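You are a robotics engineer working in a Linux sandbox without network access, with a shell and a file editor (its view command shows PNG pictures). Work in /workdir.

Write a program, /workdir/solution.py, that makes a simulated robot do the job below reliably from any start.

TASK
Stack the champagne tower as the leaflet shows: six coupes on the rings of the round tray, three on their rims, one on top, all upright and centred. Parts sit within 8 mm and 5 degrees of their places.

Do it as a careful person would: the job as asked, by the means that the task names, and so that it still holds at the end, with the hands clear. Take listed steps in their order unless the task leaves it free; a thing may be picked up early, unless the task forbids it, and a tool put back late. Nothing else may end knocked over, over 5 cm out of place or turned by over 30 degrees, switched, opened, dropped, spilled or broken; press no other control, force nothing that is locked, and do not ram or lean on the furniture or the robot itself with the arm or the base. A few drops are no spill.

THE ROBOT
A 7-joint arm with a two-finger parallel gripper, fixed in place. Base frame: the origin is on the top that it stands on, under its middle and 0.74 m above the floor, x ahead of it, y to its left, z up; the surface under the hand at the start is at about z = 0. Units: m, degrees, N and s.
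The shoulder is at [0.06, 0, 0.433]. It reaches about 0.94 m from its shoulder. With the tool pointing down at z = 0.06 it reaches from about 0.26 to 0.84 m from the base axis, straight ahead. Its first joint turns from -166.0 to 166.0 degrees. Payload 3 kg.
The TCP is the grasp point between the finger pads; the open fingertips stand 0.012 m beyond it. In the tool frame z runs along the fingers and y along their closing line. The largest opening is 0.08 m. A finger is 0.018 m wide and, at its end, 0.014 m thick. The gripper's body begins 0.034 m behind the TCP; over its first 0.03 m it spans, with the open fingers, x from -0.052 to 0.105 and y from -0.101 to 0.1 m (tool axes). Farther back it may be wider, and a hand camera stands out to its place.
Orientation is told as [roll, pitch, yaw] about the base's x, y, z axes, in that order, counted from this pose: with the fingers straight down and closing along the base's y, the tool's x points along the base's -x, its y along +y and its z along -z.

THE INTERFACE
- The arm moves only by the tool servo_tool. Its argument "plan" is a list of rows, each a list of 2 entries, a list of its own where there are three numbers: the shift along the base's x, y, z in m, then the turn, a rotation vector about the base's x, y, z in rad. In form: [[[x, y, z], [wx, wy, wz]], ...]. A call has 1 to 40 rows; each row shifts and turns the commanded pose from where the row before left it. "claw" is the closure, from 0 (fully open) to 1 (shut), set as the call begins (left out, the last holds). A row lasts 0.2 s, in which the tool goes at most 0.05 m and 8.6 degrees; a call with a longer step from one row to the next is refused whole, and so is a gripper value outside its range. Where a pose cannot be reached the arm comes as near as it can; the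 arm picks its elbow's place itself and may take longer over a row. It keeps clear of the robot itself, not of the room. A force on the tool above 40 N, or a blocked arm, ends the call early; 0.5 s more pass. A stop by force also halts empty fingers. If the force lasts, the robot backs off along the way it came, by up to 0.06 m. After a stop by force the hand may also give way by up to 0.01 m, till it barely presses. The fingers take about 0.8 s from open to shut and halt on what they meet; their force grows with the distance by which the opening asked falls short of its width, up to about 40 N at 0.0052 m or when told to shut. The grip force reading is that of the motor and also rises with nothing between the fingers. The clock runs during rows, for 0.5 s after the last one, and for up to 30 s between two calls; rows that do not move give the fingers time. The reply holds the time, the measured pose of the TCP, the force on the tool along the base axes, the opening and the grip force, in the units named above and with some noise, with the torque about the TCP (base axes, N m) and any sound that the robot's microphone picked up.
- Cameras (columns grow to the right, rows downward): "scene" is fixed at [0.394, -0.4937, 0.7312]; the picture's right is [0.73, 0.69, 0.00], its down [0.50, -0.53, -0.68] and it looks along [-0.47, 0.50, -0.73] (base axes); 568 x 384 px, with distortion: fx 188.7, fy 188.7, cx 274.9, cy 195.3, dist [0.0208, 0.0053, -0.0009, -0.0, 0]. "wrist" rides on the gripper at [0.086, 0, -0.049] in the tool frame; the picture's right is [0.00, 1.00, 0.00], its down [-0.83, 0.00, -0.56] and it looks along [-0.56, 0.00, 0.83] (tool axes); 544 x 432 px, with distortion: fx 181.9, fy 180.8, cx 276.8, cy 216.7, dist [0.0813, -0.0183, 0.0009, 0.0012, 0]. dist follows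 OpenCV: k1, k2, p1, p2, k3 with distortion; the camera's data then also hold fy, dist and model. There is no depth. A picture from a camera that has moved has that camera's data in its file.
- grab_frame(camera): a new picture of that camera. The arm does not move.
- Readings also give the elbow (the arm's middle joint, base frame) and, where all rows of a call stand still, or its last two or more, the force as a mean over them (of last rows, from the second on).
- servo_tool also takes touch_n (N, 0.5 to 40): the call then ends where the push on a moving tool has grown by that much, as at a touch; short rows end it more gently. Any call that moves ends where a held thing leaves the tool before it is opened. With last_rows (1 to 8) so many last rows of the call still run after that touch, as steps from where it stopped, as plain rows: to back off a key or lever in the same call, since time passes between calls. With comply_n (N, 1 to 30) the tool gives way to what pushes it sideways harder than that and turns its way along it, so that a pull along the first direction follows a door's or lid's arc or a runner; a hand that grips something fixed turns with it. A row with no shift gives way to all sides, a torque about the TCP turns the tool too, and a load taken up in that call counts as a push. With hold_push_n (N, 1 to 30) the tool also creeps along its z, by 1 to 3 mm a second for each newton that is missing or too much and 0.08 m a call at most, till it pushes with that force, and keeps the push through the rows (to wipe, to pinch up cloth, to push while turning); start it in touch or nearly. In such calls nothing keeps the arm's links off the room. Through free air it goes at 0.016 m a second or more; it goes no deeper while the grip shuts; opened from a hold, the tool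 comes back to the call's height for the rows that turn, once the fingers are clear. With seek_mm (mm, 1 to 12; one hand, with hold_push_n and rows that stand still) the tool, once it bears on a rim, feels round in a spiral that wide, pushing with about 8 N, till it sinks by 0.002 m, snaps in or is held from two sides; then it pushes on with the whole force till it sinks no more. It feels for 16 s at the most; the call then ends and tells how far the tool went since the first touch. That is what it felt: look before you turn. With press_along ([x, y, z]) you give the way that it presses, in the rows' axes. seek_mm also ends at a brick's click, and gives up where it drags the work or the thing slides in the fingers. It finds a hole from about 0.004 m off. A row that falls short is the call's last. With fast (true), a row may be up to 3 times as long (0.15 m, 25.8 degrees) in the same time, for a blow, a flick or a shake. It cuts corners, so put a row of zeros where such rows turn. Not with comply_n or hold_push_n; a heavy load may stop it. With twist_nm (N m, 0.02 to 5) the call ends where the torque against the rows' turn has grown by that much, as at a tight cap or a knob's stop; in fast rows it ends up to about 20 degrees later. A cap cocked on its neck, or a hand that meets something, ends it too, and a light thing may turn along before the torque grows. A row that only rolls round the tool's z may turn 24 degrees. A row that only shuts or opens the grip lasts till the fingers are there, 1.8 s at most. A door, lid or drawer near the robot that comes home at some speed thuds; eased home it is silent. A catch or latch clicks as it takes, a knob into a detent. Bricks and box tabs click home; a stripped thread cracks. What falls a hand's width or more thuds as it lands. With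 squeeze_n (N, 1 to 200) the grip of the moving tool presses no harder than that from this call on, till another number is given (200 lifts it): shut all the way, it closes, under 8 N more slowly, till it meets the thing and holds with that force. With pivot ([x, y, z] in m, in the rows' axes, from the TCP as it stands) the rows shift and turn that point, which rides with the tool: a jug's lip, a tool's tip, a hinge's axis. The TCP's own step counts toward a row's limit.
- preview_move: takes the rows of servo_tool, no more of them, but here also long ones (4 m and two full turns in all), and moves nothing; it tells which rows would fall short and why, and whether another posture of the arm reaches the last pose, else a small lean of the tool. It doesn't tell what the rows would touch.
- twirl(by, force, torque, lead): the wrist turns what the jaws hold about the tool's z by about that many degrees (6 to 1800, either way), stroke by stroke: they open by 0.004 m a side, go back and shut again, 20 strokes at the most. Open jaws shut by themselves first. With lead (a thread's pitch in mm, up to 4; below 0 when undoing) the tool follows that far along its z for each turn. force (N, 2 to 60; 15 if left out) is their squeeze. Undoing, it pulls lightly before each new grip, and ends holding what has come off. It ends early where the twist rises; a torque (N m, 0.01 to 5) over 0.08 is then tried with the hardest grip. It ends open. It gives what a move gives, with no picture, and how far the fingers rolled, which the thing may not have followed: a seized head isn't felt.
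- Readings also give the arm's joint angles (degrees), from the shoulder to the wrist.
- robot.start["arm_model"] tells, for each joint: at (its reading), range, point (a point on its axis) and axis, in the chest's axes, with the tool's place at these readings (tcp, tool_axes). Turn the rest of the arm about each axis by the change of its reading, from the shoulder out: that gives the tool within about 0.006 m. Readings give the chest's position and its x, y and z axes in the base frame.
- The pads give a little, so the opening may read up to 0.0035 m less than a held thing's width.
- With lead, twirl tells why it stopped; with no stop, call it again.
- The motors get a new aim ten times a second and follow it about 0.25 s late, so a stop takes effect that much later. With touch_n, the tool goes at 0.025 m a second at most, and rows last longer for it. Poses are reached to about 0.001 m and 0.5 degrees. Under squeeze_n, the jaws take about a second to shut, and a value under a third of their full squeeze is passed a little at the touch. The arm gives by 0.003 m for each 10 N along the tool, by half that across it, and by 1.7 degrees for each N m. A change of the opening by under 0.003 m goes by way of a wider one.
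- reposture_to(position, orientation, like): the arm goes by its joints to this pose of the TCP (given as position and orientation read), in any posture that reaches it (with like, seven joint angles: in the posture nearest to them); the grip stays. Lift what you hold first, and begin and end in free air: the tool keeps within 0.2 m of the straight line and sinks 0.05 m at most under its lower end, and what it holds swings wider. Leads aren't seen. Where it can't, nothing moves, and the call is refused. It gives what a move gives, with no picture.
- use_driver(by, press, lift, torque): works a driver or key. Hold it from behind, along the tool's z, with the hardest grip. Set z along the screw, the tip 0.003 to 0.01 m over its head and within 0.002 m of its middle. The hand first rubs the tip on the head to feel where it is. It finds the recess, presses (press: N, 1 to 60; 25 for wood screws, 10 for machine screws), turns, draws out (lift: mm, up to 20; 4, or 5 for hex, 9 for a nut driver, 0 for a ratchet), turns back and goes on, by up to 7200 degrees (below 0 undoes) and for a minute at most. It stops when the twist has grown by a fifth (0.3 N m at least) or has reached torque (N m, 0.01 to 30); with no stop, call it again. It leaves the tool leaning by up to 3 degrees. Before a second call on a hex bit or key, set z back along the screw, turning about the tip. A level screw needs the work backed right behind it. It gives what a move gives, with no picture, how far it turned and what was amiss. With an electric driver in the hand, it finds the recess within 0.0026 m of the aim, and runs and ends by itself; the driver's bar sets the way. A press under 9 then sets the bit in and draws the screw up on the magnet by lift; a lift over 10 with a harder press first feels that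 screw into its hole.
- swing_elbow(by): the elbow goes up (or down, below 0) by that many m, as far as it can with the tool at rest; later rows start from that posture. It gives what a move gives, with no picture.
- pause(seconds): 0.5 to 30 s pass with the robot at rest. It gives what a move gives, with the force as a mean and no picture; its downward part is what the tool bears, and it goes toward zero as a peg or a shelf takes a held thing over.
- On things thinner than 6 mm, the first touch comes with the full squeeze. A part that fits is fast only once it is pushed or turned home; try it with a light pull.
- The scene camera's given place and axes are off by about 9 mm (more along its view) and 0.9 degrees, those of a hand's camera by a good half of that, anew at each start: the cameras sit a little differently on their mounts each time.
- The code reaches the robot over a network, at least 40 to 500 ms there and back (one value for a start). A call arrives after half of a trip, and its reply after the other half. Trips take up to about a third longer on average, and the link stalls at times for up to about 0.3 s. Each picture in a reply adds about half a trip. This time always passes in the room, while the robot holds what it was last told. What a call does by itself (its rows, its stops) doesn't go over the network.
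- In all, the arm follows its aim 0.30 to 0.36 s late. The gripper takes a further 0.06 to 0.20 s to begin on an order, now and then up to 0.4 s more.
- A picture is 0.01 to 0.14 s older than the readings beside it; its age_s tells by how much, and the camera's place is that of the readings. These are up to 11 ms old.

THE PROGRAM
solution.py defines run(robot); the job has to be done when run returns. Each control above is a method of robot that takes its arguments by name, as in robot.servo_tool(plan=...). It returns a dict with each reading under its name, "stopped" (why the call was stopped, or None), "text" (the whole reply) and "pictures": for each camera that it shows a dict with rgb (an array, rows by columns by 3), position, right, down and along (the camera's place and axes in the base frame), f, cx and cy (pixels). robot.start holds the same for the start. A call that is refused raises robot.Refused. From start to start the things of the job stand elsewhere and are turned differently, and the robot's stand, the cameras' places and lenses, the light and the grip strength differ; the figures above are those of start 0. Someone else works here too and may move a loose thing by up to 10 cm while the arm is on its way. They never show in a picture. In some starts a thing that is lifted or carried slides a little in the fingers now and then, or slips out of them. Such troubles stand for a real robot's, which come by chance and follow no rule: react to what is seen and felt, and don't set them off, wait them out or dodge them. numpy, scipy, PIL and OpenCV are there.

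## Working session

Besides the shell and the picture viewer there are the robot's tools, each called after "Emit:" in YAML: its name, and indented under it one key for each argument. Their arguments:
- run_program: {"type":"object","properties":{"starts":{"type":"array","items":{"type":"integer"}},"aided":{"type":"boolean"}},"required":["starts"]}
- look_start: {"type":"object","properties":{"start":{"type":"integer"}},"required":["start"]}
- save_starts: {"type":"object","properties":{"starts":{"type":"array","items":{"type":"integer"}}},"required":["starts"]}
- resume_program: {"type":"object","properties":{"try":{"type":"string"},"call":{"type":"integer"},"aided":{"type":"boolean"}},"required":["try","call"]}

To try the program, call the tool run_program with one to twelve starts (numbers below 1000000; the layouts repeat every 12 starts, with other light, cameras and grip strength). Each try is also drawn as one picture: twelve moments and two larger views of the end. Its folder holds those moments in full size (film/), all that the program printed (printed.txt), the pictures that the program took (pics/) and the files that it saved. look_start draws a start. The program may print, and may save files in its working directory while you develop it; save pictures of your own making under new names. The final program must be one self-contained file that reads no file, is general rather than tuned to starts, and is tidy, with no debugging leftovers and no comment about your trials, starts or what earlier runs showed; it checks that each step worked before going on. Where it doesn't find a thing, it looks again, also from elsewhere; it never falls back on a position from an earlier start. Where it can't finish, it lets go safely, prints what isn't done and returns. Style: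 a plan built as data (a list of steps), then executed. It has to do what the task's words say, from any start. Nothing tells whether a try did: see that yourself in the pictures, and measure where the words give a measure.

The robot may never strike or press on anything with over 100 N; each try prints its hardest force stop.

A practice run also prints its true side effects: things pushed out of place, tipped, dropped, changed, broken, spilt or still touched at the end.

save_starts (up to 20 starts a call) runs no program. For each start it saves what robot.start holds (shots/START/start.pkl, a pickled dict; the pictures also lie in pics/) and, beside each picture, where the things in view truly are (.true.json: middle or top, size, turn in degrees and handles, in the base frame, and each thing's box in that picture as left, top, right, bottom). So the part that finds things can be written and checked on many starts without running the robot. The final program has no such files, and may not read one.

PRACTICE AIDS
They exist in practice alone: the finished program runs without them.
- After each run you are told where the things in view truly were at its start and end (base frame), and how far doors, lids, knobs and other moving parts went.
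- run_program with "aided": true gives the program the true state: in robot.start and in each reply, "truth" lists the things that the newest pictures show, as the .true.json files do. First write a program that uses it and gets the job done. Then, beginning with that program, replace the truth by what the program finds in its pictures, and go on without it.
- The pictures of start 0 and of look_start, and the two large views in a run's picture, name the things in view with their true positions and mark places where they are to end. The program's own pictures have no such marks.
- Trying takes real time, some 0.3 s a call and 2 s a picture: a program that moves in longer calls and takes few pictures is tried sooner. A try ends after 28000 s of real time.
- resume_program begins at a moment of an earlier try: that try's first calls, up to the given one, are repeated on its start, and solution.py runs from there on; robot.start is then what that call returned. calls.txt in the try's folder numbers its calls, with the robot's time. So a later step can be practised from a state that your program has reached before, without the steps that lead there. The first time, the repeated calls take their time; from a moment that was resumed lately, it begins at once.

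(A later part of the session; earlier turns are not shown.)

Emit:
run_program:
  starts: [100,101,102,103,104,105,106,107,108,109,110,111]

```text
start 100: the program ran to its end; ended at 533 s after 306 calls; force stops 0; side effects: none; picture: runs/019_start100/film.png
truly, at the start (base frame, m): tower tray middle [0.552, 0.108, 0.008], turned -137.0 degrees; champagne coupe middle [0.637, 0.337, 0.045], turned -138.0 degrees; champagne coupe middle [0.723, 0.26, 0.045], turned -131.0 degrees; champagne coupe middle [0.787, 0.185, 0.045], turned -134.0 degrees; champagne coupe middle [0.71, 0.447, 0.045], turned -145.0 degrees; champagne coupe middle [0.823, 0.376, 0.045], turned -132.0 degrees; champagne coupe middle [0.27, 0.031, 0.045], turned -134.0 degrees; champagne coupe middle [0.364, -0.036, 0.045], turned -132.0 degrees; champagne coupe middle [0.453, -0.116, 0.045], turned -152.0 degrees; champagne coupe middle [0.275, -0.112, 0.045], turned -123.0 degrees; champagne coupe middle [0.383, -0.228, 0.045], turned -114.0 degrees; leaflet middle [0.737, -0.086, 0.133], turned -135.0 degrees; gold-rimmed flute middle [0.184, -0.262, 0.072], turned -135.0 degrees; gin miniature middle [0.247, -0.339, 0.051], turned -135.0 degrees
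truly, at the end (base frame, m): tower tray middle [0.552, 0.108, 0.008], turned -137.0 degrees; champagne coupe middle [0.587, 0.07, 0.05], turned -74.0 degrees; champagne coupe middle [0.566, 0.152, 0.05], turned -66.0 degrees; champagne coupe middle [0.522, 0.013, 0.05], turned -105.0 degrees; champagne coupe middle [0.648, 0.129, 0.05], turned -43.0 degrees; champagne coupe middle [0.551, 0.107, 0.23], turned 92.0 degrees; champagne coupe middle [0.601, 0.117, 0.14], turned -147.0 degrees; champagne coupe middle [0.504, 0.096, 0.05], turned -63.0 degrees; champagne coupe middle [0.485, 0.181, 0.05], turned -131.0 degrees; champagne coupe middle [0.538, 0.057, 0.14], turned -108.0 degrees; champagne coupe middle [0.517, 0.143, 0.14], turned -48.0 degrees; leaflet middle [0.737, -0.086, 0.133], turned -135.0 degrees
Setback: the coupe is no longer where it was
Setback: the coupe does not stand on its mark
The tower stands.

start 101: the program ran to its end; ended at 463 s after 262 calls; force stops 0; side effects: none; picture: runs/019_start101/film.png
truly, at the start (base frame, m): tower tray middle [0.467, -0.295, 0.008], turned -179.0 degrees; champagne coupe middle [0.679, -0.188, 0.045], turned -175.0 degrees; champagne coupe middle [0.687, -0.332, 0.045], turned 177.0 degrees; champagne coupe middle [0.685, -0.43, 0.045], turned 180.0 degrees; champagne coupe middle [0.806, -0.218, 0.045], turned -146.0 degrees; champagne coupe middle [0.803, -0.389, 0.045], turned -175.0 degrees; champagne coupe middle [0.215, -0.145, 0.045], turned 164.0 degrees; champagne coupe middle [0.245, -0.326, 0.045], turned 161.0 degrees; champagne coupe middle [0.235, -0.43, 0.045], turned 180.0 degrees; champagne coupe middle [0.112, -0.263, 0.045], turned -175.0 degrees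; champagne coupe middle [0.096, -0.371, 0.045], turned 174.0 degrees; leaflet middle [0.46, -0.582, 0.133], turned 180.0 degrees
truly, at the end (base frame, m): tower tray middle [0.467, -0.295, 0.008], turned -179.0 degrees; champagne coupe middle [0.465, -0.198, 0.05], turned -154.0 degrees; champagne coupe middle [0.467, -0.345, 0.05], turned -85.0 degrees; champagne coupe middle [0.553, -0.344, 0.05], turned -87.0 degrees; champagne coupe middle [0.51, -0.32, 0.14], turned 42.0 degrees; champagne coupe middle [0.466, -0.295, 0.23], turned 127.0 degrees; champagne coupe middle [0.424, -0.272, 0.05], turned 140.0 degrees; champagne coupe middle [0.382, -0.346, 0.05], turned 145.0 degrees; champagne coupe middle [0.424, -0.322, 0.14], turned 116.0 degrees; champagne coupe middle [0.466, -0.246, 0.14], turned -100.0 degrees; leaflet middle [0.46, -0.582, 0.133], turned 180.0 degrees
The tower stands.

start 102: the program ran to its end; ended at 567 s after 295 calls; force stops 0; side effects: none; picture: runs/019_start102/film.png
truly, at the start (base frame, m): tower tray middle [0.458, -0.308, 0.008], turned -178.0 degrees; champagne coupe middle [0.686, -0.183, 0.045], turned -171.0 degrees; champagne coupe middle [0.681, -0.324, 0.045], turned -166.0 degrees; champagne coupe middle [0.677, -0.428, 0.045], turned -177.0 degrees; champagne coupe middle [0.829, -0.2, 0.045], turned 162.0 degrees; champagne coupe middle [0.846, -0.326, 0.045], turned 171.0 degrees; champagne coupe middle [0.227, -0.221, 0.045], turned 177.0 degrees; champagne coupe middle [0.246, -0.329, 0.045], turned 179.0 degrees; champagne coupe middle [0.245, -0.429, 0.045], turned -179.0 degrees; champagne coupe middle [0.1, -0.261, 0.045], turned -168.0 degrees; champagne coupe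 middle [0.094, -0.384, 0.045], turned -164.0 degrees
truly, at the end (base frame, m): tower tray middle [0.458, -0.308, 0.008], turned -178.0 degrees; champagne coupe middle [0.454, -0.21, 0.05], turned -149.0 degrees; champagne coupe middle [0.499, -0.283, 0.05], turned 141.0 degrees; champagne coupe middle [0.457, -0.358, 0.05], turned 111.0 degrees; champagne coupe middle [0.545, -0.356, 0.05], turned -155.0 degrees; champagne coupe middle [0.457, -0.309, 0.23], turned 34.0 degrees; champagne coupe middle [0.454, -0.258, 0.14], turned 131.0 degrees; champagne coupe middle [0.412, -0.285, 0.05], turned 180.0 degrees; champagne coupe middle [0.373, -0.361, 0.05], turned 145.0 degrees; champagne coupe middle [0.5, -0.333, 0.14], turned -85.0 degrees; champagne coupe middle [0.413, -0.334, 0.14], turned -156.0 degrees; leaflet middle [0.46, -0.582, 0.133], turned 180.0 degrees
The tower stands.

start 103: the program ran to its end; ended at 496 s after 291 calls; force stops 0; side effects: none; picture: runs/019_start103/film.png
truly, at the start (base frame, m): tower tray middle [0.288, -0.043, 0.008], turned -94.0 degrees; champagne coupe middle [0.223, 0.185, 0.045], turned -86.0 degrees; champagne coupe middle [0.324, 0.192, 0.045], turned -86.0 degrees; champagne coupe middle [0.421, 0.189, 0.045], turned -92.0 degrees; champagne coupe middle [0.252, 0.334, 0.045], turned -93.0 degrees; champagne coupe middle [0.423, 0.302, 0.045], turned -110.0 degrees; champagne coupe middle [0.185, -0.269, 0.045], turned -85.0 degrees; champagne coupe middle [0.316, -0.272, 0.045], turned -98.0 degrees; champagne coupe middle [0.423, -0.274, 0.045], turned -87.0 degrees; champagne coupe middle [0.208, -0.411, 0.045], turned -92.0 degrees; champagne coupe middle [0.429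, -0.382, 0.045], turned -105.0 degrees; leaflet middle [0.582, -0.04, 0.133], turned -90.0 degrees; gold-rimmed flute middle [0.315, -0.555, 0.072], turned -90.0 degrees; gin miniature middle [0.415, -0.565, 0.051], turned -90.0 degrees
truly, at the end (base frame, m): tower tray middle [0.288, -0.043, 0.008], turned -94.0 degrees; champagne coupe middle [0.239, -0.041, 0.14], turned -126.0 degrees; champagne coupe middle [0.337, -0.046, 0.05], turned -87.0 degrees; champagne coupe middle [0.265, 0.0, 0.05], turned -30.0 degrees; champagne coupe middle [0.287, -0.046, 0.23], turned -67.0 degrees; champagne coupe middle [0.317, -0.003, 0.14], turned -28.0 degrees; champagne coupe middle [0.188, -0.035, 0.05], turned -114.0 degrees; champagne coupe middle [0.261, -0.085, 0.05], turned 13.0 degrees; champagne coupe middle [0.342, 0.04, 0.05], turned -124.0 degrees; champagne coupe middle [0.309, -0.087, 0.14], turned -112.0 degrees; champagne coupe middle [0.331, -0.132, 0.05], turned -19.0 degrees; leaflet middle [0.582, -0.04, 0.133], turned -90.0 degrees
The tower stands.

start 104: the program ran to its end; ended at 561 s after 323 calls; force stops 0; side effects: none; picture: runs/019_start104/film.png
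truly, at the start (base frame, m): tower tray middle [0.534, 0.117, 0.008], turned -129.0 degrees; champagne coupe middle [0.584, 0.393, 0.045], turned -131.0 degrees; champagne coupe middle [0.725, 0.257, 0.045], turned -128.0 degrees; champagne coupe middle [0.788, 0.18, 0.045], turned -135.0 degrees; champagne coupe middle [0.705, 0.454, 0.045], turned -137.0 degrees; champagne coupe middle [0.877, 0.244, 0.045], turned -148.0 degrees; champagne coupe middle [0.288, 0.036, 0.045], turned -139.0 degrees; champagne coupe middle [0.366, -0.048, 0.045], turned -134.0 degrees; champagne coupe middle [0.456, -0.119, 0.045], turned -137.0 degrees; champagne coupe middle [0.254, -0.098, 0.045], turned -144.0 degrees; champagne coupe middle [0.362, -0.197, 0.045], turned -158.0 degrees; leaflet middle [0.734, -0.088, 0.133], turned -135.0 degrees; gin miniature middle [0.247, -0.339, 0.051], turned -135.0 degrees; gold-rimmed flute middle [0.184, -0.262, 0.072], turned -135.0 degrees; champagne piccolo middle [0.184, -0.403, 0.095], turned -135.0 degrees; gold-rimmed flute middle [0.113, -0.332, 0.072], turned -135.0 degrees
truly, at the end (base frame, m): tower tray middle [0.534, 0.117, 0.008], turned -129.0 degrees; champagne coupe middle [0.459, 0.176, 0.05], turned -114.0 degrees; champagne coupe middle [0.543, 0.164, 0.05], turned 165.0 degrees; champagne coupe middle [0.573, 0.085, 0.05], turned -38.0 degrees; champagne coupe middle [0.628, 0.15, 0.05], turned -71.0 degrees; champagne coupe middle [0.533, 0.115, 0.23], turned 89.0 degrees; champagne coupe middle [0.525, 0.067, 0.14], turned -176.0 degrees; champagne coupe middle [0.486, 0.098, 0.05], turned -127.0 degrees; champagne coupe middle [0.517, 0.022, 0.05], turned -174.0 degrees; champagne coupe middle [0.58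, 0.133, 0.14], turned -93.0 degrees; champagne coupe middle [0.496, 0.146, 0.14], turned -82.0 degrees
Setback: the coupe slid in the fingers
Setback: the coupe slid in the fingers
The tower stands.

start 105: the program ran to its end; ended at 568 s after 324 calls; force stops 0; side effects: none; picture: runs/019_start105/film.png
truly, at the start (base frame, m): tower tray middle [0.457, -0.305, 0.008], turned 179.0 degrees; champagne coupe middle [0.667, -0.207, 0.045], turned -175.0 degrees; champagne coupe middle [0.68, -0.32, 0.045], turned 170.0 degrees; champagne coupe middle [0.692, -0.426, 0.045], turned 179.0 degrees; champagne coupe middle [0.819, -0.203, 0.045], turned -172.0 degrees; champagne coupe middle [0.824, -0.403, 0.045], turned -169.0 degrees; champagne coupe middle [0.236, -0.217, 0.045], turned 175.0 degrees; champagne coupe middle [0.233, -0.329, 0.045], turned 180.0 degrees; champagne coupe middle [0.239, -0.429, 0.045], turned -180.0 degrees; champagne coupe middle [0.09, -0.253, 0.045], turned 155.0 degrees; champagne coupe middle [0.12, -0.381, 0.045], turned -148.0 degrees; leaflet middle [0.46, -0.582, 0.133], turned 180.0 degrees; gin miniature middle [-0.065, -0.415, 0.051], turned 180.0 degrees
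truly, at the end (base frame, m): tower tray middle [0.457, -0.305, 0.008], turned 179.0 degrees; champagne coupe middle [0.457, -0.206, 0.05], turned -143.0 degrees; champagne coupe middle [0.414, -0.28, 0.05], turned -159.0 degrees; champagne coupe middle [0.5, -0.28, 0.05], turned 119.0 degrees; champagne coupe middle [0.543, -0.354, 0.05], turned -120.0 degrees; champagne coupe middle [0.455, -0.304, 0.23], turned 63.0 degrees; champagne coupe middle [0.458, -0.255, 0.14], turned 137.0 degrees; champagne coupe middle [0.455, -0.354, 0.05], turned 164.0 degrees; champagne coupe middle [0.37, -0.353, 0.05], turned 173.0 degrees; champagne coupe middle [0.499, -0.331, 0.14], turned -142.0 degrees; champagne coupe middle [0.415, -0.329, 0.14], turned -134.0 degrees; leaflet middle [0.46, -0.582, 0.133], turned 180.0 degrees
Setback: the coupe slid in the fingers
The tower stands.

start 106: the program ran to its end; ended at 432 s after 275 calls; force stops 0; side effects: none; picture: runs/019_start106/film.png
truly, at the start (base frame, m): tower tray middle [0.454, -0.308, 0.008], turned 177.0 degrees; champagne coupe middle [0.68, -0.153, 0.045], turned 162.0 degrees; champagne coupe middle [0.691, -0.318, 0.045], turned -173.0 degrees; champagne coupe middle [0.679, -0.426, 0.045], turned 177.0 degrees; champagne coupe middle [0.831, -0.244, 0.045], turned 169.0 degrees; champagne coupe middle [0.801, -0.361, 0.045], turned 172.0 degrees; champagne coupe middle [0.209, -0.157, 0.045], turned 177.0 degrees; champagne coupe middle [0.236, -0.329, 0.045], turned -171.0 degrees; champagne coupe middle [0.235, -0.43, 0.045], turned 180.0 degrees; champagne coupe middle [0.102, -0.254, 0.045], turned 167.0 degrees; champagne coupe middle [0.091, -0.427, 0.045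], turned 165.0 degrees; leaflet middle [0.46, -0.582, 0.133], turned 180.0 degrees
truly, at the end (base frame, m): tower tray middle [0.454, -0.308, 0.008], turned 177.0 degrees; champagne coupe middle [0.451, -0.356, 0.05], turned 155.0 degrees; champagne coupe middle [0.498, -0.287, 0.05], turned -151.0 degrees; champagne coupe middle [0.367, -0.352, 0.05], turned -160.0 degrees; champagne coupe middle [0.538, -0.363, 0.05], turned 50.0 degrees; champagne coupe middle [0.496, -0.335, 0.14], turned 45.0 degrees; champagne coupe middle [0.454, -0.307, 0.23], turned 142.0 degrees; champagne coupe middle [0.414, -0.28, 0.05], turned -125.0 degrees; champagne coupe middle [0.46, -0.209, 0.05], turned -165.0 degrees; champagne coupe middle [0.41, -0.33, 0.14], turned 107.0 degrees; champagne coupe middle [0.458, -0.258, 0.14], turned -120.0 degrees; leaflet middle [0.46, -0.582, 0.133], turned 180.0 degrees
The tower stands.

start 107: the program ran to its end; ended at 520 s after 305 calls; force stops 0; side effects: none; picture: runs/019_start107/film.png
truly, at the start (base frame, m): tower tray middle [0.307, -0.057, 0.008], turned -91.0 degrees; champagne coupe middle [0.21, 0.18, 0.045], turned -90.0 degrees; champagne coupe middle [0.312, 0.159, 0.045], turned -100.0 degrees; champagne coupe middle [0.423, 0.157, 0.045], turned -81.0 degrees; champagne coupe middle [0.248, 0.3, 0.045], turned -71.0 degrees; champagne coupe middle [0.466, 0.309, 0.045], turned -100.0 degrees; champagne coupe middle [0.201, -0.27, 0.045], turned -99.0 degrees; champagne coupe middle [0.32, -0.265, 0.045], turned -90.0 degrees; champagne coupe middle [0.426, -0.271, 0.045], turned -85.0 degrees; champagne coupe middle [0.266, -0.375, 0.045], turned -90.0 degrees; champagne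 coupe middle [0.404, -0.385, 0.045], turned -96.0 degrees; gold-rimmed flute middle [0.315, -0.555, 0.072], turned -90.0 degrees; gin miniature middle [0.415, -0.565, 0.051], turned -90.0 degrees; leaflet middle [0.582, -0.04, 0.133], turned -90.0 degrees; gold-rimmed flute middle [0.315, -0.655, 0.072], turned -90.0 degrees; champagne piccolo middle [0.415, -0.655, 0.095], turned -90.0 degrees
truly, at the end (base frame, m): tower tray middle [0.307, -0.057, 0.008], turned -91.0 degrees; champagne coupe middle [0.282, -0.013, 0.05], turned -113.0 degrees; champagne coupe middle [0.208, -0.055, 0.05], turned -153.0 degrees; champagne coupe middle [0.356, 0.027, 0.05], turned -33.0 degrees; champagne coupe middle [0.257, -0.055, 0.14], turned -95.0 degrees; champagne coupe middle [0.306, -0.058, 0.23], turned -19.0 degrees; champagne coupe middle [0.355, -0.142, 0.05], turned -74.0 degrees; champagne coupe middle [0.284, -0.099, 0.05], turned -177.0 degrees; champagne coupe middle [0.356, -0.056, 0.05], turned -147.0 degrees; champagne coupe middle [0.333, -0.012, 0.14], turned -114.0 degrees; champagne coupe middle [0.332, -0.1, 0.14], turned 15.0 degrees; leaflet middle [0.582, -0.04, 0.133], turned -90.0 degrees
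Setback: the coupe is no longer where it was
The tower stands.

start 108: the program ran to its end; ended at 1305 s after 608 calls; force stops 0; side effects: none; picture: runs/019_start108/film.png
truly, at the start (base frame, m): tower tray middle [0.299, -0.039, 0.008], turned -84.0 degrees; champagne coupe middle [0.226, 0.185, 0.045], turned -90.0 degrees; champagne coupe middle [0.326, 0.196, 0.045], turned -96.0 degrees; champagne coupe middle [0.43, 0.185, 0.045], turned -90.0 degrees; champagne coupe middle [0.25, 0.311, 0.045], turned -105.0 degrees; champagne coupe middle [0.406, 0.309, 0.045], turned -96.0 degrees; champagne coupe middle [0.155, -0.277, 0.045], turned -89.0 degrees; champagne coupe middle [0.279, -0.27, 0.045], turned -80.0 degrees; champagne coupe middle [0.43, -0.265, 0.045], turned -90.0 degrees; champagne coupe middle [0.226, -0.374, 0.045], turned -90.0 degrees; champagne coupe middle [0.43, -0.372, 0.045], turned -86.0 degrees; gold-rimmed flute middle [0.315, -0.555, 0.072], turned -90.0 degrees; gin miniature middle [0.415, -0.565, 0.051], turned -90.0 degrees; champagne piccolo middle [0.415, -0.655, 0.095], turned -90.0 degrees; gold-rimmed flute middle [0.315, -0.655, 0.072], turned -90.0 degrees; lemon spiral middle [0.21, -0.592, 0.013], turned 0.0 degrees
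truly, at the end (base frame, m): tower tray middle [0.299, -0.039, 0.008], turned -84.0 degrees; champagne coupe middle [0.319, 0.005, 0.14], turned -166.0 degrees; champagne coupe middle [0.277, -0.084, 0.05], turned -132.0 degrees; champagne coupe middle [0.272, 0.0, 0.05], turned -14.0 degrees; champagne coupe middle [0.328, -0.081, 0.14], turned -128.0 degrees; champagne coupe middle [0.299, -0.039, 0.23], turned -104.0 degrees; champagne coupe middle [0.248, -0.045, 0.14], turned -67.0 degrees; champagne coupe middle [0.201, -0.047, 0.05], turned -127.0 degrees; champagne coupe middle [0.339, 0.051, 0.05], turned -140.0 degrees; champagne coupe middle [0.354, -0.119, 0.05], turned -66.0 degrees; champagne coupe middle [0.348, -0.036, 0.05], turned 38.0 degrees; leaflet middle [0.582, -0.04, 0.133], turned -90.0 degrees
Setback: the coupe slid in the fingers
Setback: the coupe slid in the fingers
Setback: the coupe slid in the fingers
Setback: the coupe slid in the fingers
Setback: no coupe for the next place is in reach
Setback: stopped in row 11: the arm was blocked; the commanded pose is now the measured o
Setback: a coupe still lies on its side
Setback: a coupe still lies on its side
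The tower stands.

start 109: the program ran to its end; ended at 432 s after 282 calls; force stops 0; side effects: none; picture: runs/019_start109/film.png
truly, at the start (base frame, m): tower tray middle [0.476, -0.311, 0.008], turned -180.0 degrees; champagne coupe middle [0.555, -0.096, 0.045], turned -157.0 degrees; champagne coupe middle [0.686, -0.31, 0.045], turned -174.0 degrees; champagne coupe middle [0.686, -0.416, 0.045], turned -178.0 degrees; champagne coupe middle [0.749, -0.207, 0.045], turned 173.0 degrees; champagne coupe middle [0.819, -0.422, 0.045], turned -167.0 degrees; champagne coupe middle [0.233, -0.161, 0.045], turned 162.0 degrees; champagne coupe middle [0.229, -0.305, 0.045], turned -170.0 degrees; champagne coupe middle [0.234, -0.426, 0.045], turned -177.0 degrees; champagne coupe middle [0.092, -0.261, 0.045], turned 148.0 degrees; champagne coupe middle [0.082, -0.391, 0.045], turned -169.0 degrees
truly, at the end (base frame, m): tower tray middle [0.476, -0.311, 0.008], turned -180.0 degrees; champagne coupe middle [0.475, -0.214, 0.05], turned -174.0 degrees; champagne coupe middle [0.433, -0.287, 0.05], turned -145.0 degrees; champagne coupe middle [0.476, -0.361, 0.05], turned -128.0 degrees; champagne coupe middle [0.476, -0.311, 0.23], turned 71.0 degrees; champagne coupe middle [0.518, -0.337, 0.14], turned -175.0 degrees; champagne coupe middle [0.389, -0.361, 0.05], turned 107.0 degrees; champagne coupe middle [0.432, -0.337, 0.14], turned -90.0 degrees; champagne coupe middle [0.476, -0.261, 0.14], turned -86.0 degrees; champagne coupe middle [0.564, -0.36, 0.05], turned -162.0 degrees; leaflet middle [0.46, -0.582, 0.133], turned 180.0 degrees
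Setback: the coupe is no longer where it was
The tower stands.

start 110: the program ran to its end; ended at 399 s after 270 calls; force stops 0; side effects: none; picture: runs/019_start110/film.png
truly, at the start (base frame, m): tower tray middle [0.463, -0.306, 0.008], turned -175.0 degrees; champagne coupe middle [0.698, -0.154, 0.045], turned 170.0 degrees; champagne coupe middle [0.683, -0.315, 0.045], turned 174.0 degrees; champagne coupe middle [0.691, -0.42, 0.045], turned 177.0 degrees; champagne coupe middle [0.828, -0.201, 0.045], turned 161.0 degrees; champagne coupe middle [0.81, -0.325, 0.045], turned -159.0 degrees; champagne coupe middle [0.231, -0.194, 0.045], turned 178.0 degrees; champagne coupe middle [0.229, -0.304, 0.045], turned -169.0 degrees; champagne coupe middle [0.235, -0.43, 0.045], turned 180.0 degrees; champagne coupe middle [0.109, -0.273, 0.045], turned 177.0 degrees; champagne coupe middle [0.107, -0.446, 0.045], turned 157.0 degrees; leaflet middle [0.46, -0.582, 0.133], turned 180.0 degrees
truly, at the end (base frame, m): tower tray middle [0.463, -0.306, 0.008], turned -175.0 degrees; champagne coupe middle [0.455, -0.208, 0.05], turned -168.0 degrees; champagne coupe middle [0.418, -0.286, 0.05], turned -157.0 degrees; champagne coupe middle [0.504, -0.278, 0.05], turned 112.0 degrees; champagne coupe middle [0.508, -0.328, 0.14], turned -124.0 degrees; champagne coupe middle [0.553, -0.348, 0.05], turned 81.0 degrees; champagne coupe middle [0.46, -0.257, 0.14], turned 148.0 degrees; champagne coupe middle [0.467, -0.356, 0.05], turned -169.0 degrees; champagne coupe middle [0.383, -0.362, 0.05], turned 150.0 degrees; champagne coupe middle [0.462, -0.306, 0.23], turned -87.0 degrees; champagne coupe middle [0.422,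 -0.334, 0.14], turned 150.0 degrees; leaflet middle [0.46, -0.582, 0.133], turned 180.0 degrees
The tower stands.

start 111: the program ran to its end; ended at 417 s after 276 calls; force stops 0; side effects: none; picture: runs/019_start111/film.png
truly, at the start (base frame, m): tower tray middle [0.547, 0.103, 0.008], turned -137.0 degrees; champagne coupe middle [0.627, 0.324, 0.045], turned -125.0 degrees; champagne coupe middle [0.711, 0.258, 0.045], turned -135.0 degrees; champagne coupe middle [0.78, 0.193, 0.045], turned -137.0 degrees; champagne coupe middle [0.709, 0.426, 0.045], turned -102.0 degrees; champagne coupe middle [0.835, 0.33, 0.045], turned -113.0 degrees; champagne coupe middle [0.257, 0.048, 0.045], turned -106.0 degrees; champagne coupe middle [0.387, -0.049, 0.045], turned -145.0 degrees; champagne coupe middle [0.461, -0.117, 0.045], turned -135.0 degrees; champagne coupe middle [0.255, -0.116, 0.045], turned -127.0 degrees; champagne coupe middle [0.379, -0.234, 0.045], turned -123.0 degrees
truly, at the end (base frame, m): tower tray middle [0.547, 0.103, 0.008], turned -137.0 degrees; champagne coupe middle [0.478, 0.174, 0.05], turned 159.0 degrees; champagne coupe middle [0.56, 0.151, 0.05], turned 172.0 degrees; champagne coupe middle [0.581, 0.069, 0.05], turned 125.0 degrees; champagne coupe middle [0.642, 0.126, 0.05], turned -6.0 degrees; champagne coupe middle [0.595, 0.115, 0.14], turned 80.0 degrees; champagne coupe middle [0.547, 0.103, 0.23], turned -117.0 degrees; champagne coupe middle [0.498, 0.092, 0.05], turned -91.0 degrees; champagne coupe middle [0.519, 0.008, 0.05], turned -149.0 degrees; champagne coupe middle [0.532, 0.056, 0.14], turned -136.0 degrees; champagne coupe middle [0.512, 0.14, 0.14], turned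 -64.0 degrees; leaflet middle [0.737, -0.086, 0.133], turned -135.0 degrees
The tower stands.
```

```bash
cd /workdir; python3 dev/sum.py 019 | cut -c1-200; grep -n "CHOOSE\|sight\|pinch\|hold\|TEXT\|SETB\|fallen\|touch\|unwind\|room" runs/019_start108/log.txt | grep -v swing_elbow | awk -F'#' '{split($2,a," "); if (a[1]>380 && a[1]<580) print}' | cut -c1-230
```

```text
== 019_start100 maxq3 48 unw 0 pics 101 final 10 10 maxoff 3.9 minq 0.47 rounds 8 / 6
   #105 SETBACK the coupe is no longer where it was (0.7365 0.2168 0.1308) 0.022
   slide #235 slid -1.4 -2.6 moved 4.015 tilt 2.001
   #240 SETBACK the coupe does not stand on its mark (0.5775 0.0795 0.2284) 0.0229
   slide #289 slid -0.4636 -1.2838 moved 5.332 tilt 3.811
== 019_start101 maxq3 29 unw 0 pics 84 final 10 10 maxoff 3.7 minq 0.44 rounds 4 / 4
== 019_start102 maxq3 39 unw 0 pics 92 final 10 10 maxoff 3.0 minq 0.48 rounds 6 / 4
== 019_start103 maxq3 34 unw 0 pics 84 final 10 10 maxoff 4.9 minq 0.64 rounds 4 / 4
== 019_start104 maxq3 32 unw 0 pics 100 final 10 10 maxoff 3.6 minq 0.46 rounds 6 / 6
   slide #27 slid 5.7 2.4 moved 6.111 tilt 0.6027
   slide #220 slid  0.3 -2.9 moved 4.166 tilt 0.3328
   slide #254 slid 10.9 -0.2 moved 12.69 tilt 2.239
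   #254 SETBACK the coupe slid in the fingers (0.7029 0.1964 0.1183) 0.0024
   slide #280 slid  9.9 -1.3 moved 10.14 tilt 2.482
   #280 SETBACK the coupe slid in the fingers (0.7141 0.2011 0.1181) 0.0031
== 019_start105 maxq3 33 unw 0 pics 91 final 10 10 maxoff 3.4 minq 0.62 rounds 5 / 5
   slide #71 slid 11.2 0.4 moved 12.67 tilt 0.5878
   #71 SETBACK the coupe slid in the fingers (0.2763 -0.43 0.1146) 0.0043
== 019_start106 maxq3 41 unw 0 pics 83 final 10 10 maxoff 4.0 minq 0.45 rounds 4 / 4
== 019_start107 maxq3 138 unw 1 pics 89 final 10 10 maxoff 3.3 minq 0.62 rounds 5 / 5
   #15 SETBACK the coupe is no longer where it was (0.4004 0.1179 0.1343) 0.0232
== 019_start108 maxq3 43 unw 0 pics 197 final 10 10 maxoff 3.3 minq 0.46 rounds 25 / 15
   slide #23 slid  4.2 -4.8 moved 5.556 tilt 6.079
   #23 SETBACK the coupe slid in the fingers (0.2876 -0.2305 0.12) 0.0056
   slide #46 slid 16.9 -1.1 moved 16.8 tilt 1.994
   #46 SETBACK the coupe slid in the fingers (0.2854 -0.2265 0.119) 0.0028
   slide #72 slid  4.7 -4.3 moved 4.204 tilt 4.48
   #72 SETBACK the coupe slid in the fingers (0.2833 -0.2228 0.1176) 0.0051
   slide #192 slid 12.3 5.2 moved 23.82 tilt 10.81
   #192 SETBACK the coupe slid in the fingers (0.433 0.1802 0.1159) 0.0029
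   #194  TEXT servo_tool stopped in row 1: the held thing left the tool; the commanded pose is now the measured one (0.4106 0.2682 0.1228) 0.0002 (-8.4 3
   #394 SETBACK no coupe for the next place is in reach (0.3113 0.2138 0.3804) 0.0227
   #433  TEXT servo_tool the forearm leant on something, up to 41 N | stops so far: 1 | stopped in row 11: the arm was blocked; the commanded pose is now
   #433 SETBACK stopped in row 11: the arm was blocked; the commanded pose is now the measured one (0.3381 0.2555 0.0867) 0.0044
   #434  TEXT servo_tool the forearm leant on something, up to 21 N | stops so far: 1 (0.4134 0.2449 0.0823) 0.0041 (19.3 33.4 18.6 148.3 29.3 -12 -182.8
   slide #435 slid -0.5 6.3 moved 7.424 tilt 87.16
   slide #478 slid -2.1 3.7 moved 5.374 tilt 85.55
   #501 SETBACK a coupe still lies on its side (0.3762 0.0987 0.38) 0.0225
   slide #519 slid -3.2 5.  moved 6.99 tilt 84.53
   #535 SETBACK a coupe still lies on its side (0.3875 -0.009 0.3794) 0.022
== 019_start109 maxq3 38 unw 0 pics 87 final 10 10 maxoff 4.0 minq 0.61 rounds 5 / 5
   #61 SETBACK the coupe is no longer where it was (0.2785 -0.4265 0.1313) 0.0226
== 019_start110 maxq3 29 unw 0 pics 84 final 10 10 maxoff 3.4 minq 0.46 rounds 4 / 4
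== 019_start111 maxq3 31 unw 0 pics 84 final 10 10 maxoff 2.1 minq 0.52 rounds 4 / 4
291:#384 fallen ((0.4978 [0.4106 0.2939 0.036 ] 100.3 0.1104))
299:#394 fallen ((0.5178 [0.4104 0.2942 0.036 ] 99.68 0.1104) (0.1706 [-0.3436 -0.5686 0.036 ] 107.9 0.1104) (0.1558 [-0.3534 -0.48 0.036 ] -99.8 0.1104))
301:#394 SETBACK no coupe for the next place is in reach (0.3113 0.2138 0.3804) 0.0227
307:#402 fallen ()
315:#412 fallen ((0.1719 [ 0.2593 -0.6044 0.036 ] -15.09 0.1104))
323:#422 fallen ((0.5375 [0.4098 0.2942 0.036 ] 99.41 0.1104) (0.2564 [ 0.2896 -0.148 0.041 ] -57.11 0.1104) (0.2019 [ 0.2592 -0.6073 0.036 ] -14.16 0.1104))
325:#423 CHOOSE (0 7.138 [0.4171 0.25 0.031 ] [0.2434 0.2486 0.031 ] 4 [ 0.4 35.1 0.1 -6.4 7.1 153.5] [ 0.3 53.7 0.1 -6.5 10.6 -1.6]) 16
327:#425 sight ([0.4161 0.2464 0.031 ] [-0.1299 0.9854 0.1104]) [-0.001 -0.0037 0. ] [[0.5167 0.5 ]]
328:#430 pinch [ 0.0011 -0.0004 -0.0002] 0.0045 22.9 (-1.4 0 1.1)
330:#432 hold [0.412 0.2893 0.0639] tilt 87.32 slid [ 0.609 -0.1899] moved 2.922 [[0.5167 1. ]] 0.0044
331:#433  TEXT servo_tool the forearm leant on something, up to 41 N | stops so far: 1 | stopped in row 11: the arm was blocked; the commanded pose is now the measured one (0.3381 0.2555 0.0867) 0.0044 (43.1 35 17.2 142.7 88.3 -19
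332:#433 SETBACK stopped in row 11: the arm was blocked; the commanded pose is now the measured one (0.3381 0.2555 0.0867) 0.0044
333:#434  TEXT servo_tool the forearm leant on something, up to 21 N | stops so far: 1 (0.4134 0.2449 0.0823) 0.0041 (19.3 33.4 18.6 148.3 29.3 -12 -182.8)
335:#435 hold [0.4094 0.2898 0.0517] tilt 87.16 slid [-0.5 6.3] moved 7.424 [[0.7333 1. ]] 0.0041
336:#436  TEXT servo_tool stops so far: 1 (0.4164 0.2446 0.0759) 0.0041 (9 36.8 25 148.3 23 -14.7 -185.4)
337:#437  TEXT servo_tool stops so far: 1 (0.4168 0.2447 0.0599) 0.004 (9.1 40.1 24.2 146.9 21.7 -16.4 -185.4)
338:#438  TEXT servo_tool stops so far: 1 (0.4168 0.2447 0.0598) 0.0227 (9.2 40.1 24.2 146.9 21.7 -16.5 -185.4)
339:#439  TEXT servo_tool stops so far: 1 (0.4123 0.2344 0.1039) 0.0227 (5.9 30.5 26.9 152.4 20.8 -12 -183.2)
341:#441  TEXT servo_tool stops so far: 1 (0.3827 -0.0665 0.38) 0.0227 (-66.5 -49.6 54.1 152.1 31 74.8 -57.9)
344:#444  TEXT servo_tool stops so far: 1 (0.47 0.0052 0.3778) 0.0227 (-37.9 -8.3 33.1 132.3 14.4 77.6 17.8)
347:#447  TEXT servo_tool stops so far: 1 (0.3822 0.069 0.3801) 0.0227 (-26.7 -35.1 34.5 152.7 24.1 71.2 7.7)
350:#450  TEXT servo_tool stops so far: 1 (0.326 0.1971 0.3816) 0.0227 (3.4 -42.4 33.3 159.4 25 60.5 39.8)
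354:#452 fallen ()
355:#453  TEXT servo_tool stops so far: 1 (0.1994 -0.2994 0.3804) 0.0227 (-38.1 -33 -29 153.5 -9.4 66.7 37.6)
358:#456  TEXT servo_tool stops so far: 1 (0.3489 -0.1587 0.3796) 0.0227 (-12.8 -21.5 -10 146.4 -13.1 77.6 -17)
360:#458  TEXT servo_tool stops so far: 1 (0.3009 0.2263 0.3785) 0.0227 (36.8 -36.3 6.6 160.9 4.5 55.4 -63.3)
362:#460  TEXT servo_tool stops so far: 1 (0.3008 0.2264 0.3798) 0.0227 (18.5 -30.8 21.2 153 16.5 68.4 15.1)
365:#461 fallen ()
366:#462  TEXT servo_tool stops so far: 1 (0.2277 -0.2825 0.3782) 0.0227 (-41 -31.1 -20.5 154 -4.9 66 33.9)
368:#464  TEXT servo_tool stops so far: 1 (0.3833 -0.0648 0.38) 0.0227 (-8.4 -19.7 -2.7 144.7 -0.8 78.8 1.1)
370:#466  TEXT servo_tool stops so far: 1 (0.3244 0.1962 0.38) 0.0227 (31.1 -36.9 5.5 161.1 4.2 55.6 -63.5)
372:#468  TEXT servo_tool stops so far: 1 (0.2783 0.2473 0.3792) 0.0227 (18.5 -22.9 23.5 146.1 17.2 79 13.2)
376:#470 fallen ((0.5528 [0.4132 0.2931 0.036 ] 100.8 0.1104) (0.1267 [-0.3425 -0.5231 0.036 ] 111.4 0.1104) (0.1217 [ 0.262 -0.6036 0.036 ] -2.391 0.1104))
378:#471 CHOOSE (0 7.178 [0.4216 0.2492 0.031 ] [ 0.1974 -0.3142 0.031 ] 4 [ 0.4 34.5 0.1 6.3 -0.6 -23.8] [ 0.3 -66.6 0.1 6.4 4.4 -2.2]) 14
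379:#472  TEXT servo_tool stops so far: 1 (0.4236 0.2442 0.1017) 0.0227 (18.5 27.8 12.5 146.9 0.9 3.3 17.8)
381:#473 sight ([0.4213 0.2489 0.031 ] [-0.1913 0.9753 0.1104]) [-0.0003 -0.0004 0. ] [[0.5 1. ]]
382:#474  TEXT servo_tool stops so far: 1 (0.422 0.2451 0.0817) 0.0227 (19.9 31.5 11.2 145.6 0.7 0.7 17.9)
383:#475  TEXT servo_tool stops so far: 1 (0.4202 0.2484 0.0575) 0.0227 (21.5 36.1 10 143.6 0.4 -1.8 17.8)
384:#476  TEXT servo_tool stops so far: 1 (0.4203 0.2484 0.0576) 0.0043 (22 36.1 9.7 143.7 0.5 -2.3 18)
385:#476 pinch [-0.0009 0.0005 0. ] 0.0043 23.2 (-0.3 -1.2 1.1)
386:#477  TEXT servo_tool stops so far: 1 (0.4196 0.2485 0.088) 0.0043 (21.2 30.2 10.8 146.2 0.9 1.2 18.3)
388:#478 hold [0.4126 0.2955 0.0618] tilt 85.55 slid [-2.1 3.7] moved 5.374 [[0.6667 1. ]] 0.0043
389:#479  TEXT servo_tool stops so far: 1 (0.4534 0.1585 0.0881) 0.0043 (7 29.6 12.1 148.1 1.9 0.6 14.5)
391:#480 hold [0.4541 0.206 0.0618] tilt 85.43 slid [-2.1 3.7] moved 0.6122 [[0.6833 1. ]] 0.0043
392:#481  TEXT servo_tool stops so far: 1 (0.1924 -0.311 0.2082) 0.0043 (-46.9 -4.7 -21.6 164.4 14.9 24.7 -10)
394:#482 hold [ 0.2381 -0.2954 0.1819] tilt 84.5 slid [-2.5 4.4] moved 0.8026 [[0.7167 1. ]] 0.0043
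395:#483  TEXT servo_tool stops so far: 1 (0.1923 -0.3126 0.1008) 0.0043 (-57 21.6 -2.9 154.9 57.1 11.8 -44.4)
397:#484 hold [ 0.2387 -0.2973 0.074 ] tilt 84.33 slid [-2.9 5.2] moved 1.494 [[0.7167 1. ]] 0.0043
398:#485  TEXT servo_tool stops so far: 1 (0.1929 -0.3136 0.1022) 0.0043 (-57.1 21.3 -3.2 154.8 56.8 12.4 -43.9)
399:#486  TEXT servo_tool stops so far: 1 (0.1925 -0.3144 0.0736) 0.0043 (-61.4 27.7 1.7 151.1 64.3 9.3 -51)
401:#487 hold [ 0.2394 -0.2994 0.0468] tilt 84.34 slid [-3.3 5.1] moved 0.7177 [[0.7 1. ]] 0.0043
402:#488  TEXT servo_tool stops so far: 1 (0.1928 -0.3131 0.0721) 0.0043 (-61.9 28 2.1 150.9 64.9 9.5 -51.7)
403:#489  TEXT servo_tool stops so far: 1 (0.1926 -0.3137 0.0634) 0.0043 (-63.1 29.9 3.4 149.7 66.7 8.6 -53.7)
404:#489 touch stopped in row 12: the force on the tool changed by as much [ 0.0002 -0.0003 0.0014] (0 0.4 0) 0.0043
405:#490  TEXT servo_tool stops so far: 1 (0.1925 -0.3137 0.0634) 0.0225 (-63.1 29.9 3.4 149.7 66.7 8.6 -53.8)
406:#491  TEXT servo_tool stops so far: 1 (0.1873 -0.3176 0.1085) 0.0225 (-56.6 19.9 -5.3 155.2 54.3 13.9 -42.4)
407:#492  TEXT servo_tool stops so far: 1 (0.3005 -0.2229 0.3817) 0.0225 (-41.4 -20.2 -1.3 145 -0.4 78.9 0.3)
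409:#494  TEXT servo_tool stops so far: 1 (0.371 -0.1054 0.3814) 0.0225 (-28.4 -20.4 9.3 144.9 2.5 79 -2.4)
411:#496  TEXT servo_tool stops so far: 1 (0.3884 -0.039 0.3804) 0.0225 (-30.7 -39.6 24.5 160.4 18.1 57.6 45.5)
414:#499  TEXT servo_tool stops so far: 1 (0.3759 0.0992 0.38) 0.0225 (-9 -39.9 26.8 160 19.8 58.4 44.3)
418:#501 fallen ((0.5697 [ 0.2098 -0.235 0.036 ] 27.65 0.1104))
420:#501 SETBACK a coupe still lies on its side (0.3762 0.0987 0.38) 0.0225
421:#502  TEXT servo_tool stops so far: 1 (0.2993 -0.224 0.3798) 0.0225 (-28.1 -20.5 -14.2 145 -4.4 79.1 3.9)
423:#504  TEXT servo_tool stops so far: 1 (0.3426 -0.1683 0.38) 0.0225 (-30.8 -26.3 -9.4 151.9 15.5 70.2 44.9)
425:#506  TEXT servo_tool stops so far: 1 (0.3872 -0.0401 0.3792) 0.0225 (-13.1 -29 3.4 153.7 7.4 66.4 22.5)
427:#508  TEXT servo_tool stops so far: 1 (0.4661 -0.0479 0.3789) 0.0225 (-16.9 -16.6 6.3 143.5 13.1 60.5 48.6)
430:#509 fallen ((0.5397 [ 0.2102 -0.2354 0.036 ] 27.74 0.1104))
432:#510 CHOOSE (0 6.196 [ 0.1706 -0.2562 0.031 ] [ 0.2 -0.32 0.031] 4 [ 0.3 -66.8 0.1 6.5 11.3 5.8] [ 0.4 -66.5 0.1 6.4 3.7 5.7]) 15
433:#511  TEXT servo_tool stops so far: 1 (0.1706 -0.2728 0.0998) 0.0225 (-41 20.7 -17.7 159.5 48.5 17.5 -45.1)
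435:#512 sight ([ 0.1716 -0.2576 0.031 ] [0.8712 0.4784 0.1104]) [ 0.001 -0.0014 0. ] [[0.65 1. ]]
436:#513  TEXT servo_tool stops so far: 1 (0.1725 -0.269 0.0797) 0.0225 (-44.6 25.2 -12.5 157.4 54.5 15.2 -50.5)
437:#514  TEXT servo_tool stops so far: 1 (0.1725 -0.2677 0.0807) 0.0225 (-44.4 24.9 -12.5 157.7 54.5 15.1 -50.4)
438:#515  TEXT servo_tool stops so far: 1 (0.1733 -0.2682 0.0799) 0.0225 (-45.3 25 -11.5 157.5 56 14.6 -51.4)
439:#516  TEXT servo_tool stops so far: 1 (0.1727 -0.262 0.0578) 0.0225 (-49.3 29.9 -6.6 155.1 61.7 12.5 -56.9)
440:#517  TEXT servo_tool stops so far: 1 (0.1727 -0.2619 0.0578) 0.0043 (-49.3 29.8 -6.6 155.1 61.7 12.5 -57)
441:#517 pinch [-0.0006 0.0006 0.0007] 0.0043 22.9 (-1.3 0.9 0.5)
442:#518  TEXT servo_tool stops so far: 1 (0.1731 -0.2628 0.0865) 0.0041 (-43.9 23.2 -12.9 158.9 53.7 15.5 -49.6)
444:#519 hold [ 0.2145 -0.2365 0.0596] tilt 84.53 slid [-3.2 5. ] moved 6.99 [[0.7833 1. ]] 0.0041
445:#520  TEXT servo_tool stops so far: 1 (0.1928 -0.3195 0.0882) 0.004 (-50.1 25.2 -9 151.8 61.8 13.9 -55.3)
447:#521 hold [ 0.2378 -0.2992 0.0621] tilt 83.97 slid [-3.1 4.9] moved 0.3238 [[0.7167 0.9 ]] 0.004
448:#522  TEXT servo_tool stops so far: 1 (0.1937 -0.3184 0.0743) 0.004 (-52.3 28.1 -6.6 150 65.6 13.1 -59)
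450:#523 hold [ 0.2389 -0.298 0.0482] tilt 83.62 slid [-3.2 5.2] moved 0.3191 [[0.7167 0.9167]] 0.004
451:#524  TEXT servo_tool stops so far: 1 (0.1938 -0.3182 0.072) 0.004 (-52.6 28.6 -6.2 149.7 66.4 12.8 -59.3)
452:#525  TEXT servo_tool stops so far: 1 (0.1941 -0.318 0.0632) 0.004 (-54.4 30.5 -4.1 148.5 69.9 11.5 -62.8)
453:#525 touch stopped in row 13: the force on the tool changed by as much [0.0002 0.0005 0.0012] (0.4 0.1 -1.6) 0.004
454:#526  TEXT servo_tool stops so far: 1 (0.194 -0.318 0.0632) 0.022 (-54.4 30.5 -4.1 148.5 69.9 11.5 -62.8)
455:#527  TEXT servo_tool stops so far: 1 (0.1893 -0.3232 0.1079) 0.022 (-48.4 21 -12.5 153.9 56.6 15.7 -51.2)
456:#528  TEXT servo_tool stops so far: 1 (0.3226 -0.2021 0.3801) 0.022 (-25.3 -29.2 -9.1 153.3 -10.7 66.8 -20.5)
458:#530  TEXT servo_tool stops so far: 1 (0.3581 -0.1427 0.3796) 0.022 (-29 -28.8 0.6 153.5 6.2 66.4 23.9)
460:#532  TEXT servo_tool stops so far: 1 (0.4292 -0.1771 0.379) 0.022 (-21 -7.3 0.1 132.7 -10.7 76.7 -21.3)
462:#534  TEXT servo_tool stops so far: 1 (0.3875 -0.009 0.3794) 0.022 (-14.4 -29.9 9.9 153.9 10.5 66.9 19.7)
465:#535 fallen ((0.6317 [ 0.2345 -0.2971 0.036 ] 24.63 0.1104))
467:#535 SETBACK a coupe still lies on its side (0.3875 -0.009 0.3794) 0.022
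468:#536  TEXT servo_tool stops so far: 1 (0.3037 -0.2191 0.3791) 0.022 (-31.2 -20.1 -10.2 145 -3 78.9 2.9)
470:#538  TEXT servo_tool stops so far: 1 (0.3734 -0.1009 0.379) 0.022 (-20.3 -19.6 2.5 144.9 0.6 78.7 -0.7)
472:#540  TEXT servo_tool stops so far: 1 (0.3872 -0.0338 0.3793) 0.022 (-22.6 -38 17.2 160.8 12.6 56.6 49.9)
474:#542  TEXT servo_tool stops so far: 1 (0.3732 0.1041 0.3794) 0.022 (-7.1 -39.6 25.8 160 18.9 58.5 44.9)
478:#544 fallen ((0.5581 [ 0.2345 -0.2965 0.036 ] 24.53 0.1104))
480:#545 CHOOSE (0 2.374 [ 0.1938 -0.3151 0.031 ] [ 0.1595 -0.2183 0. ] 0 [ 0.4 -53.9 0. -7.9 38.2 62.7] [ 0.2 -56.3 0.1 13.8 -43.2 163.3]) 300
481:#546  TEXT servo_tool stops so far: 1 (0.3326 -0.3025 0.0516) 0.022 (-23.4 39.6 -13.9 131.8 -38.4 38.8 -10.9)
483:#547 sight ([ 0.1941 -0.3145 0.031 ] [0.9009 0.4198 0.1104]) [0.0003 0.0006 0. ] [[0.8667 0.8667]]
484:#548  TEXT servo_tool stops so far: 1 (0.3142 -0.3067 0.0495) 0.022 (-23.6 39.4 -15.6 133.8 -40.6 36.3 -10.4)
485:#549  TEXT servo_tool stops so far: 1 (0.312 -0.3069 0.0483) 0.022 (-23.6 39.6 -15.8 134 -40.9 35.9 -10.3)
486:#550  TEXT servo_tool stops so far: 1 (0.3122 -0.3057 0.049) 0.022 (-23.1 39.5 -15.9 134.1 -41.3 36.2 -10)
487:#551  TEXT servo_tool stops so far: 1 (0.2896 -0.3123 0.0466) 0.022 (-23.7 39.7 -17.9 136 -43.3 33.7 -9.5)
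488:#552  TEXT servo_tool stops so far: 1 (0.2896 -0.3123 0.0468) 0.0052 (-23.8 39.7 -17.9 136 -43.3 33.8 -9.6)
489:#552 pinch [0.0001 0.0001 0.001 ] 0.0052 23.1 (-0.7 0.1 1.2)
490:#553  TEXT servo_tool stops so far: 1 (0.2898 -0.3122 0.0766) 0.0051 (-23.4 34.1 -18.3 138.6 -42.9 36.4 -11.3)
492:#554 hold [ 0.2354 -0.2939 0.0647] tilt 83.37 slid [0.5671 0.0572] moved 2.868 [[0.7333 0.8833]] 0.0051
493:#555  TEXT servo_tool stops so far: 1 (0.2776 -0.3004 0.0763) 0.0051 (-24.4 30.9 -23 146.3 -56 19.7 -12.7)
495:#556 hold [ 0.223 -0.2911 0.0566] tilt 72.7 slid [0.7607 0.122 ] moved 1.819 [[0.7167 0.9167]] 0.0051
496:#557  TEXT servo_tool stops so far: 1 (0.194 -0.2016 0.1143) 0.0051 (-108.3 33.1 43.7 149.2 -31.7 58.7 -143.3)
498:#558 hold [ 0.1581 -0.2181 0.0701] tilt 1.293 slid [ 1.5932 -0.1909] moved 0.8756 [[0.7833 0.7333]] 0.0051
499:#559  TEXT servo_tool stops so far: 1 (0.1952 -0.2013 0.1024) 0.0051 (-107.1 35.2 41.8 148.5 -33.4 57.2 -142.6)
501:#560 hold [ 0.16 -0.2176 0.0579] tilt 0.5247 slid [ 1.4689 -0.3169] moved 0.4746 [[0.8333 0.8167]] 0.0051
502:#561  TEXT servo_tool stops so far: 1 (0.1945 -0.2034 0.0996) 0.0051 (-107.2 35.9 41.3 148.1 -33.7 57.1 -143.2)
503:#562  TEXT servo_tool stops so far: 1 (0.1944 -0.2016 0.1) 0.0051 (-107.2 35.7 41.4 148.3 -33.6 56.9 -143.1)
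504:#563  TEXT servo_tool stops so far: 1 (0.1938 -0.2018 0.0915) 0.0051 (-106.2 37.2 39.9 147.7 -34.8 56.3 -142.5)
505:#563 touch stopped in row 11: the force on the tool changed by as much [-0.0007 0.0005 0.0018] (0.8 0.2 0) 0.0051
506:#564  TEXT servo_tool stops so far: 1 (0.1946 -0.2012 0.0914) 0.0222 (-106.1 37.2 39.9 147.7 -34.8 56.2 -142.4)
507:#565  TEXT servo_tool stops so far: 1 (0.1988 -0.1981 0.1362) 0.0222 (-111.1 28.6 48.2 151.1 -26.9 59.5 -146.7)
509:#567  TEXT servo_tool stops so far: 1 (0.2976 -0.2297 0.379) 0.0222 (-110.3 -40.9 60.9 142.8 26.5 87 -27.9)
512:#570  TEXT servo_tool stops so far: 1 (0.3392 -0.1764 0.3806) 0.0222 (-73 -29.3 29.2 150.3 31 77.4 30.3)
515:#573  TEXT servo_tool stops so far: 1 (0.3882 -0.045 0.3792) 0.0222 (-44 -34 32 152.9 22.9 69.9 9.6)
518:#576  TEXT servo_tool stops so far: 1 (0.465 -0.0579 0.3806) 0.0222 (-19.2 -16.6 7.1 143.2 13.5 61 48.3)
522:#578 CHOOSE (0 1.636 [ 0.159 -0.2175 0. ] [ 0.2995 -0.0383 0.185 ] 0.2304 [ 0.3 -61.6 0.1 -10.2 11.8 -67. ] [ 0.3 -3. 0.3 -10.2 11.8 -50.5]) 60
523:#579  TEXT servo_tool stops so far: 1 (0.1949 -0.2452 0.1335) 0.0222 (-43.6 9.9 -14.5 164.9 27.9 21.6 41.8)
```

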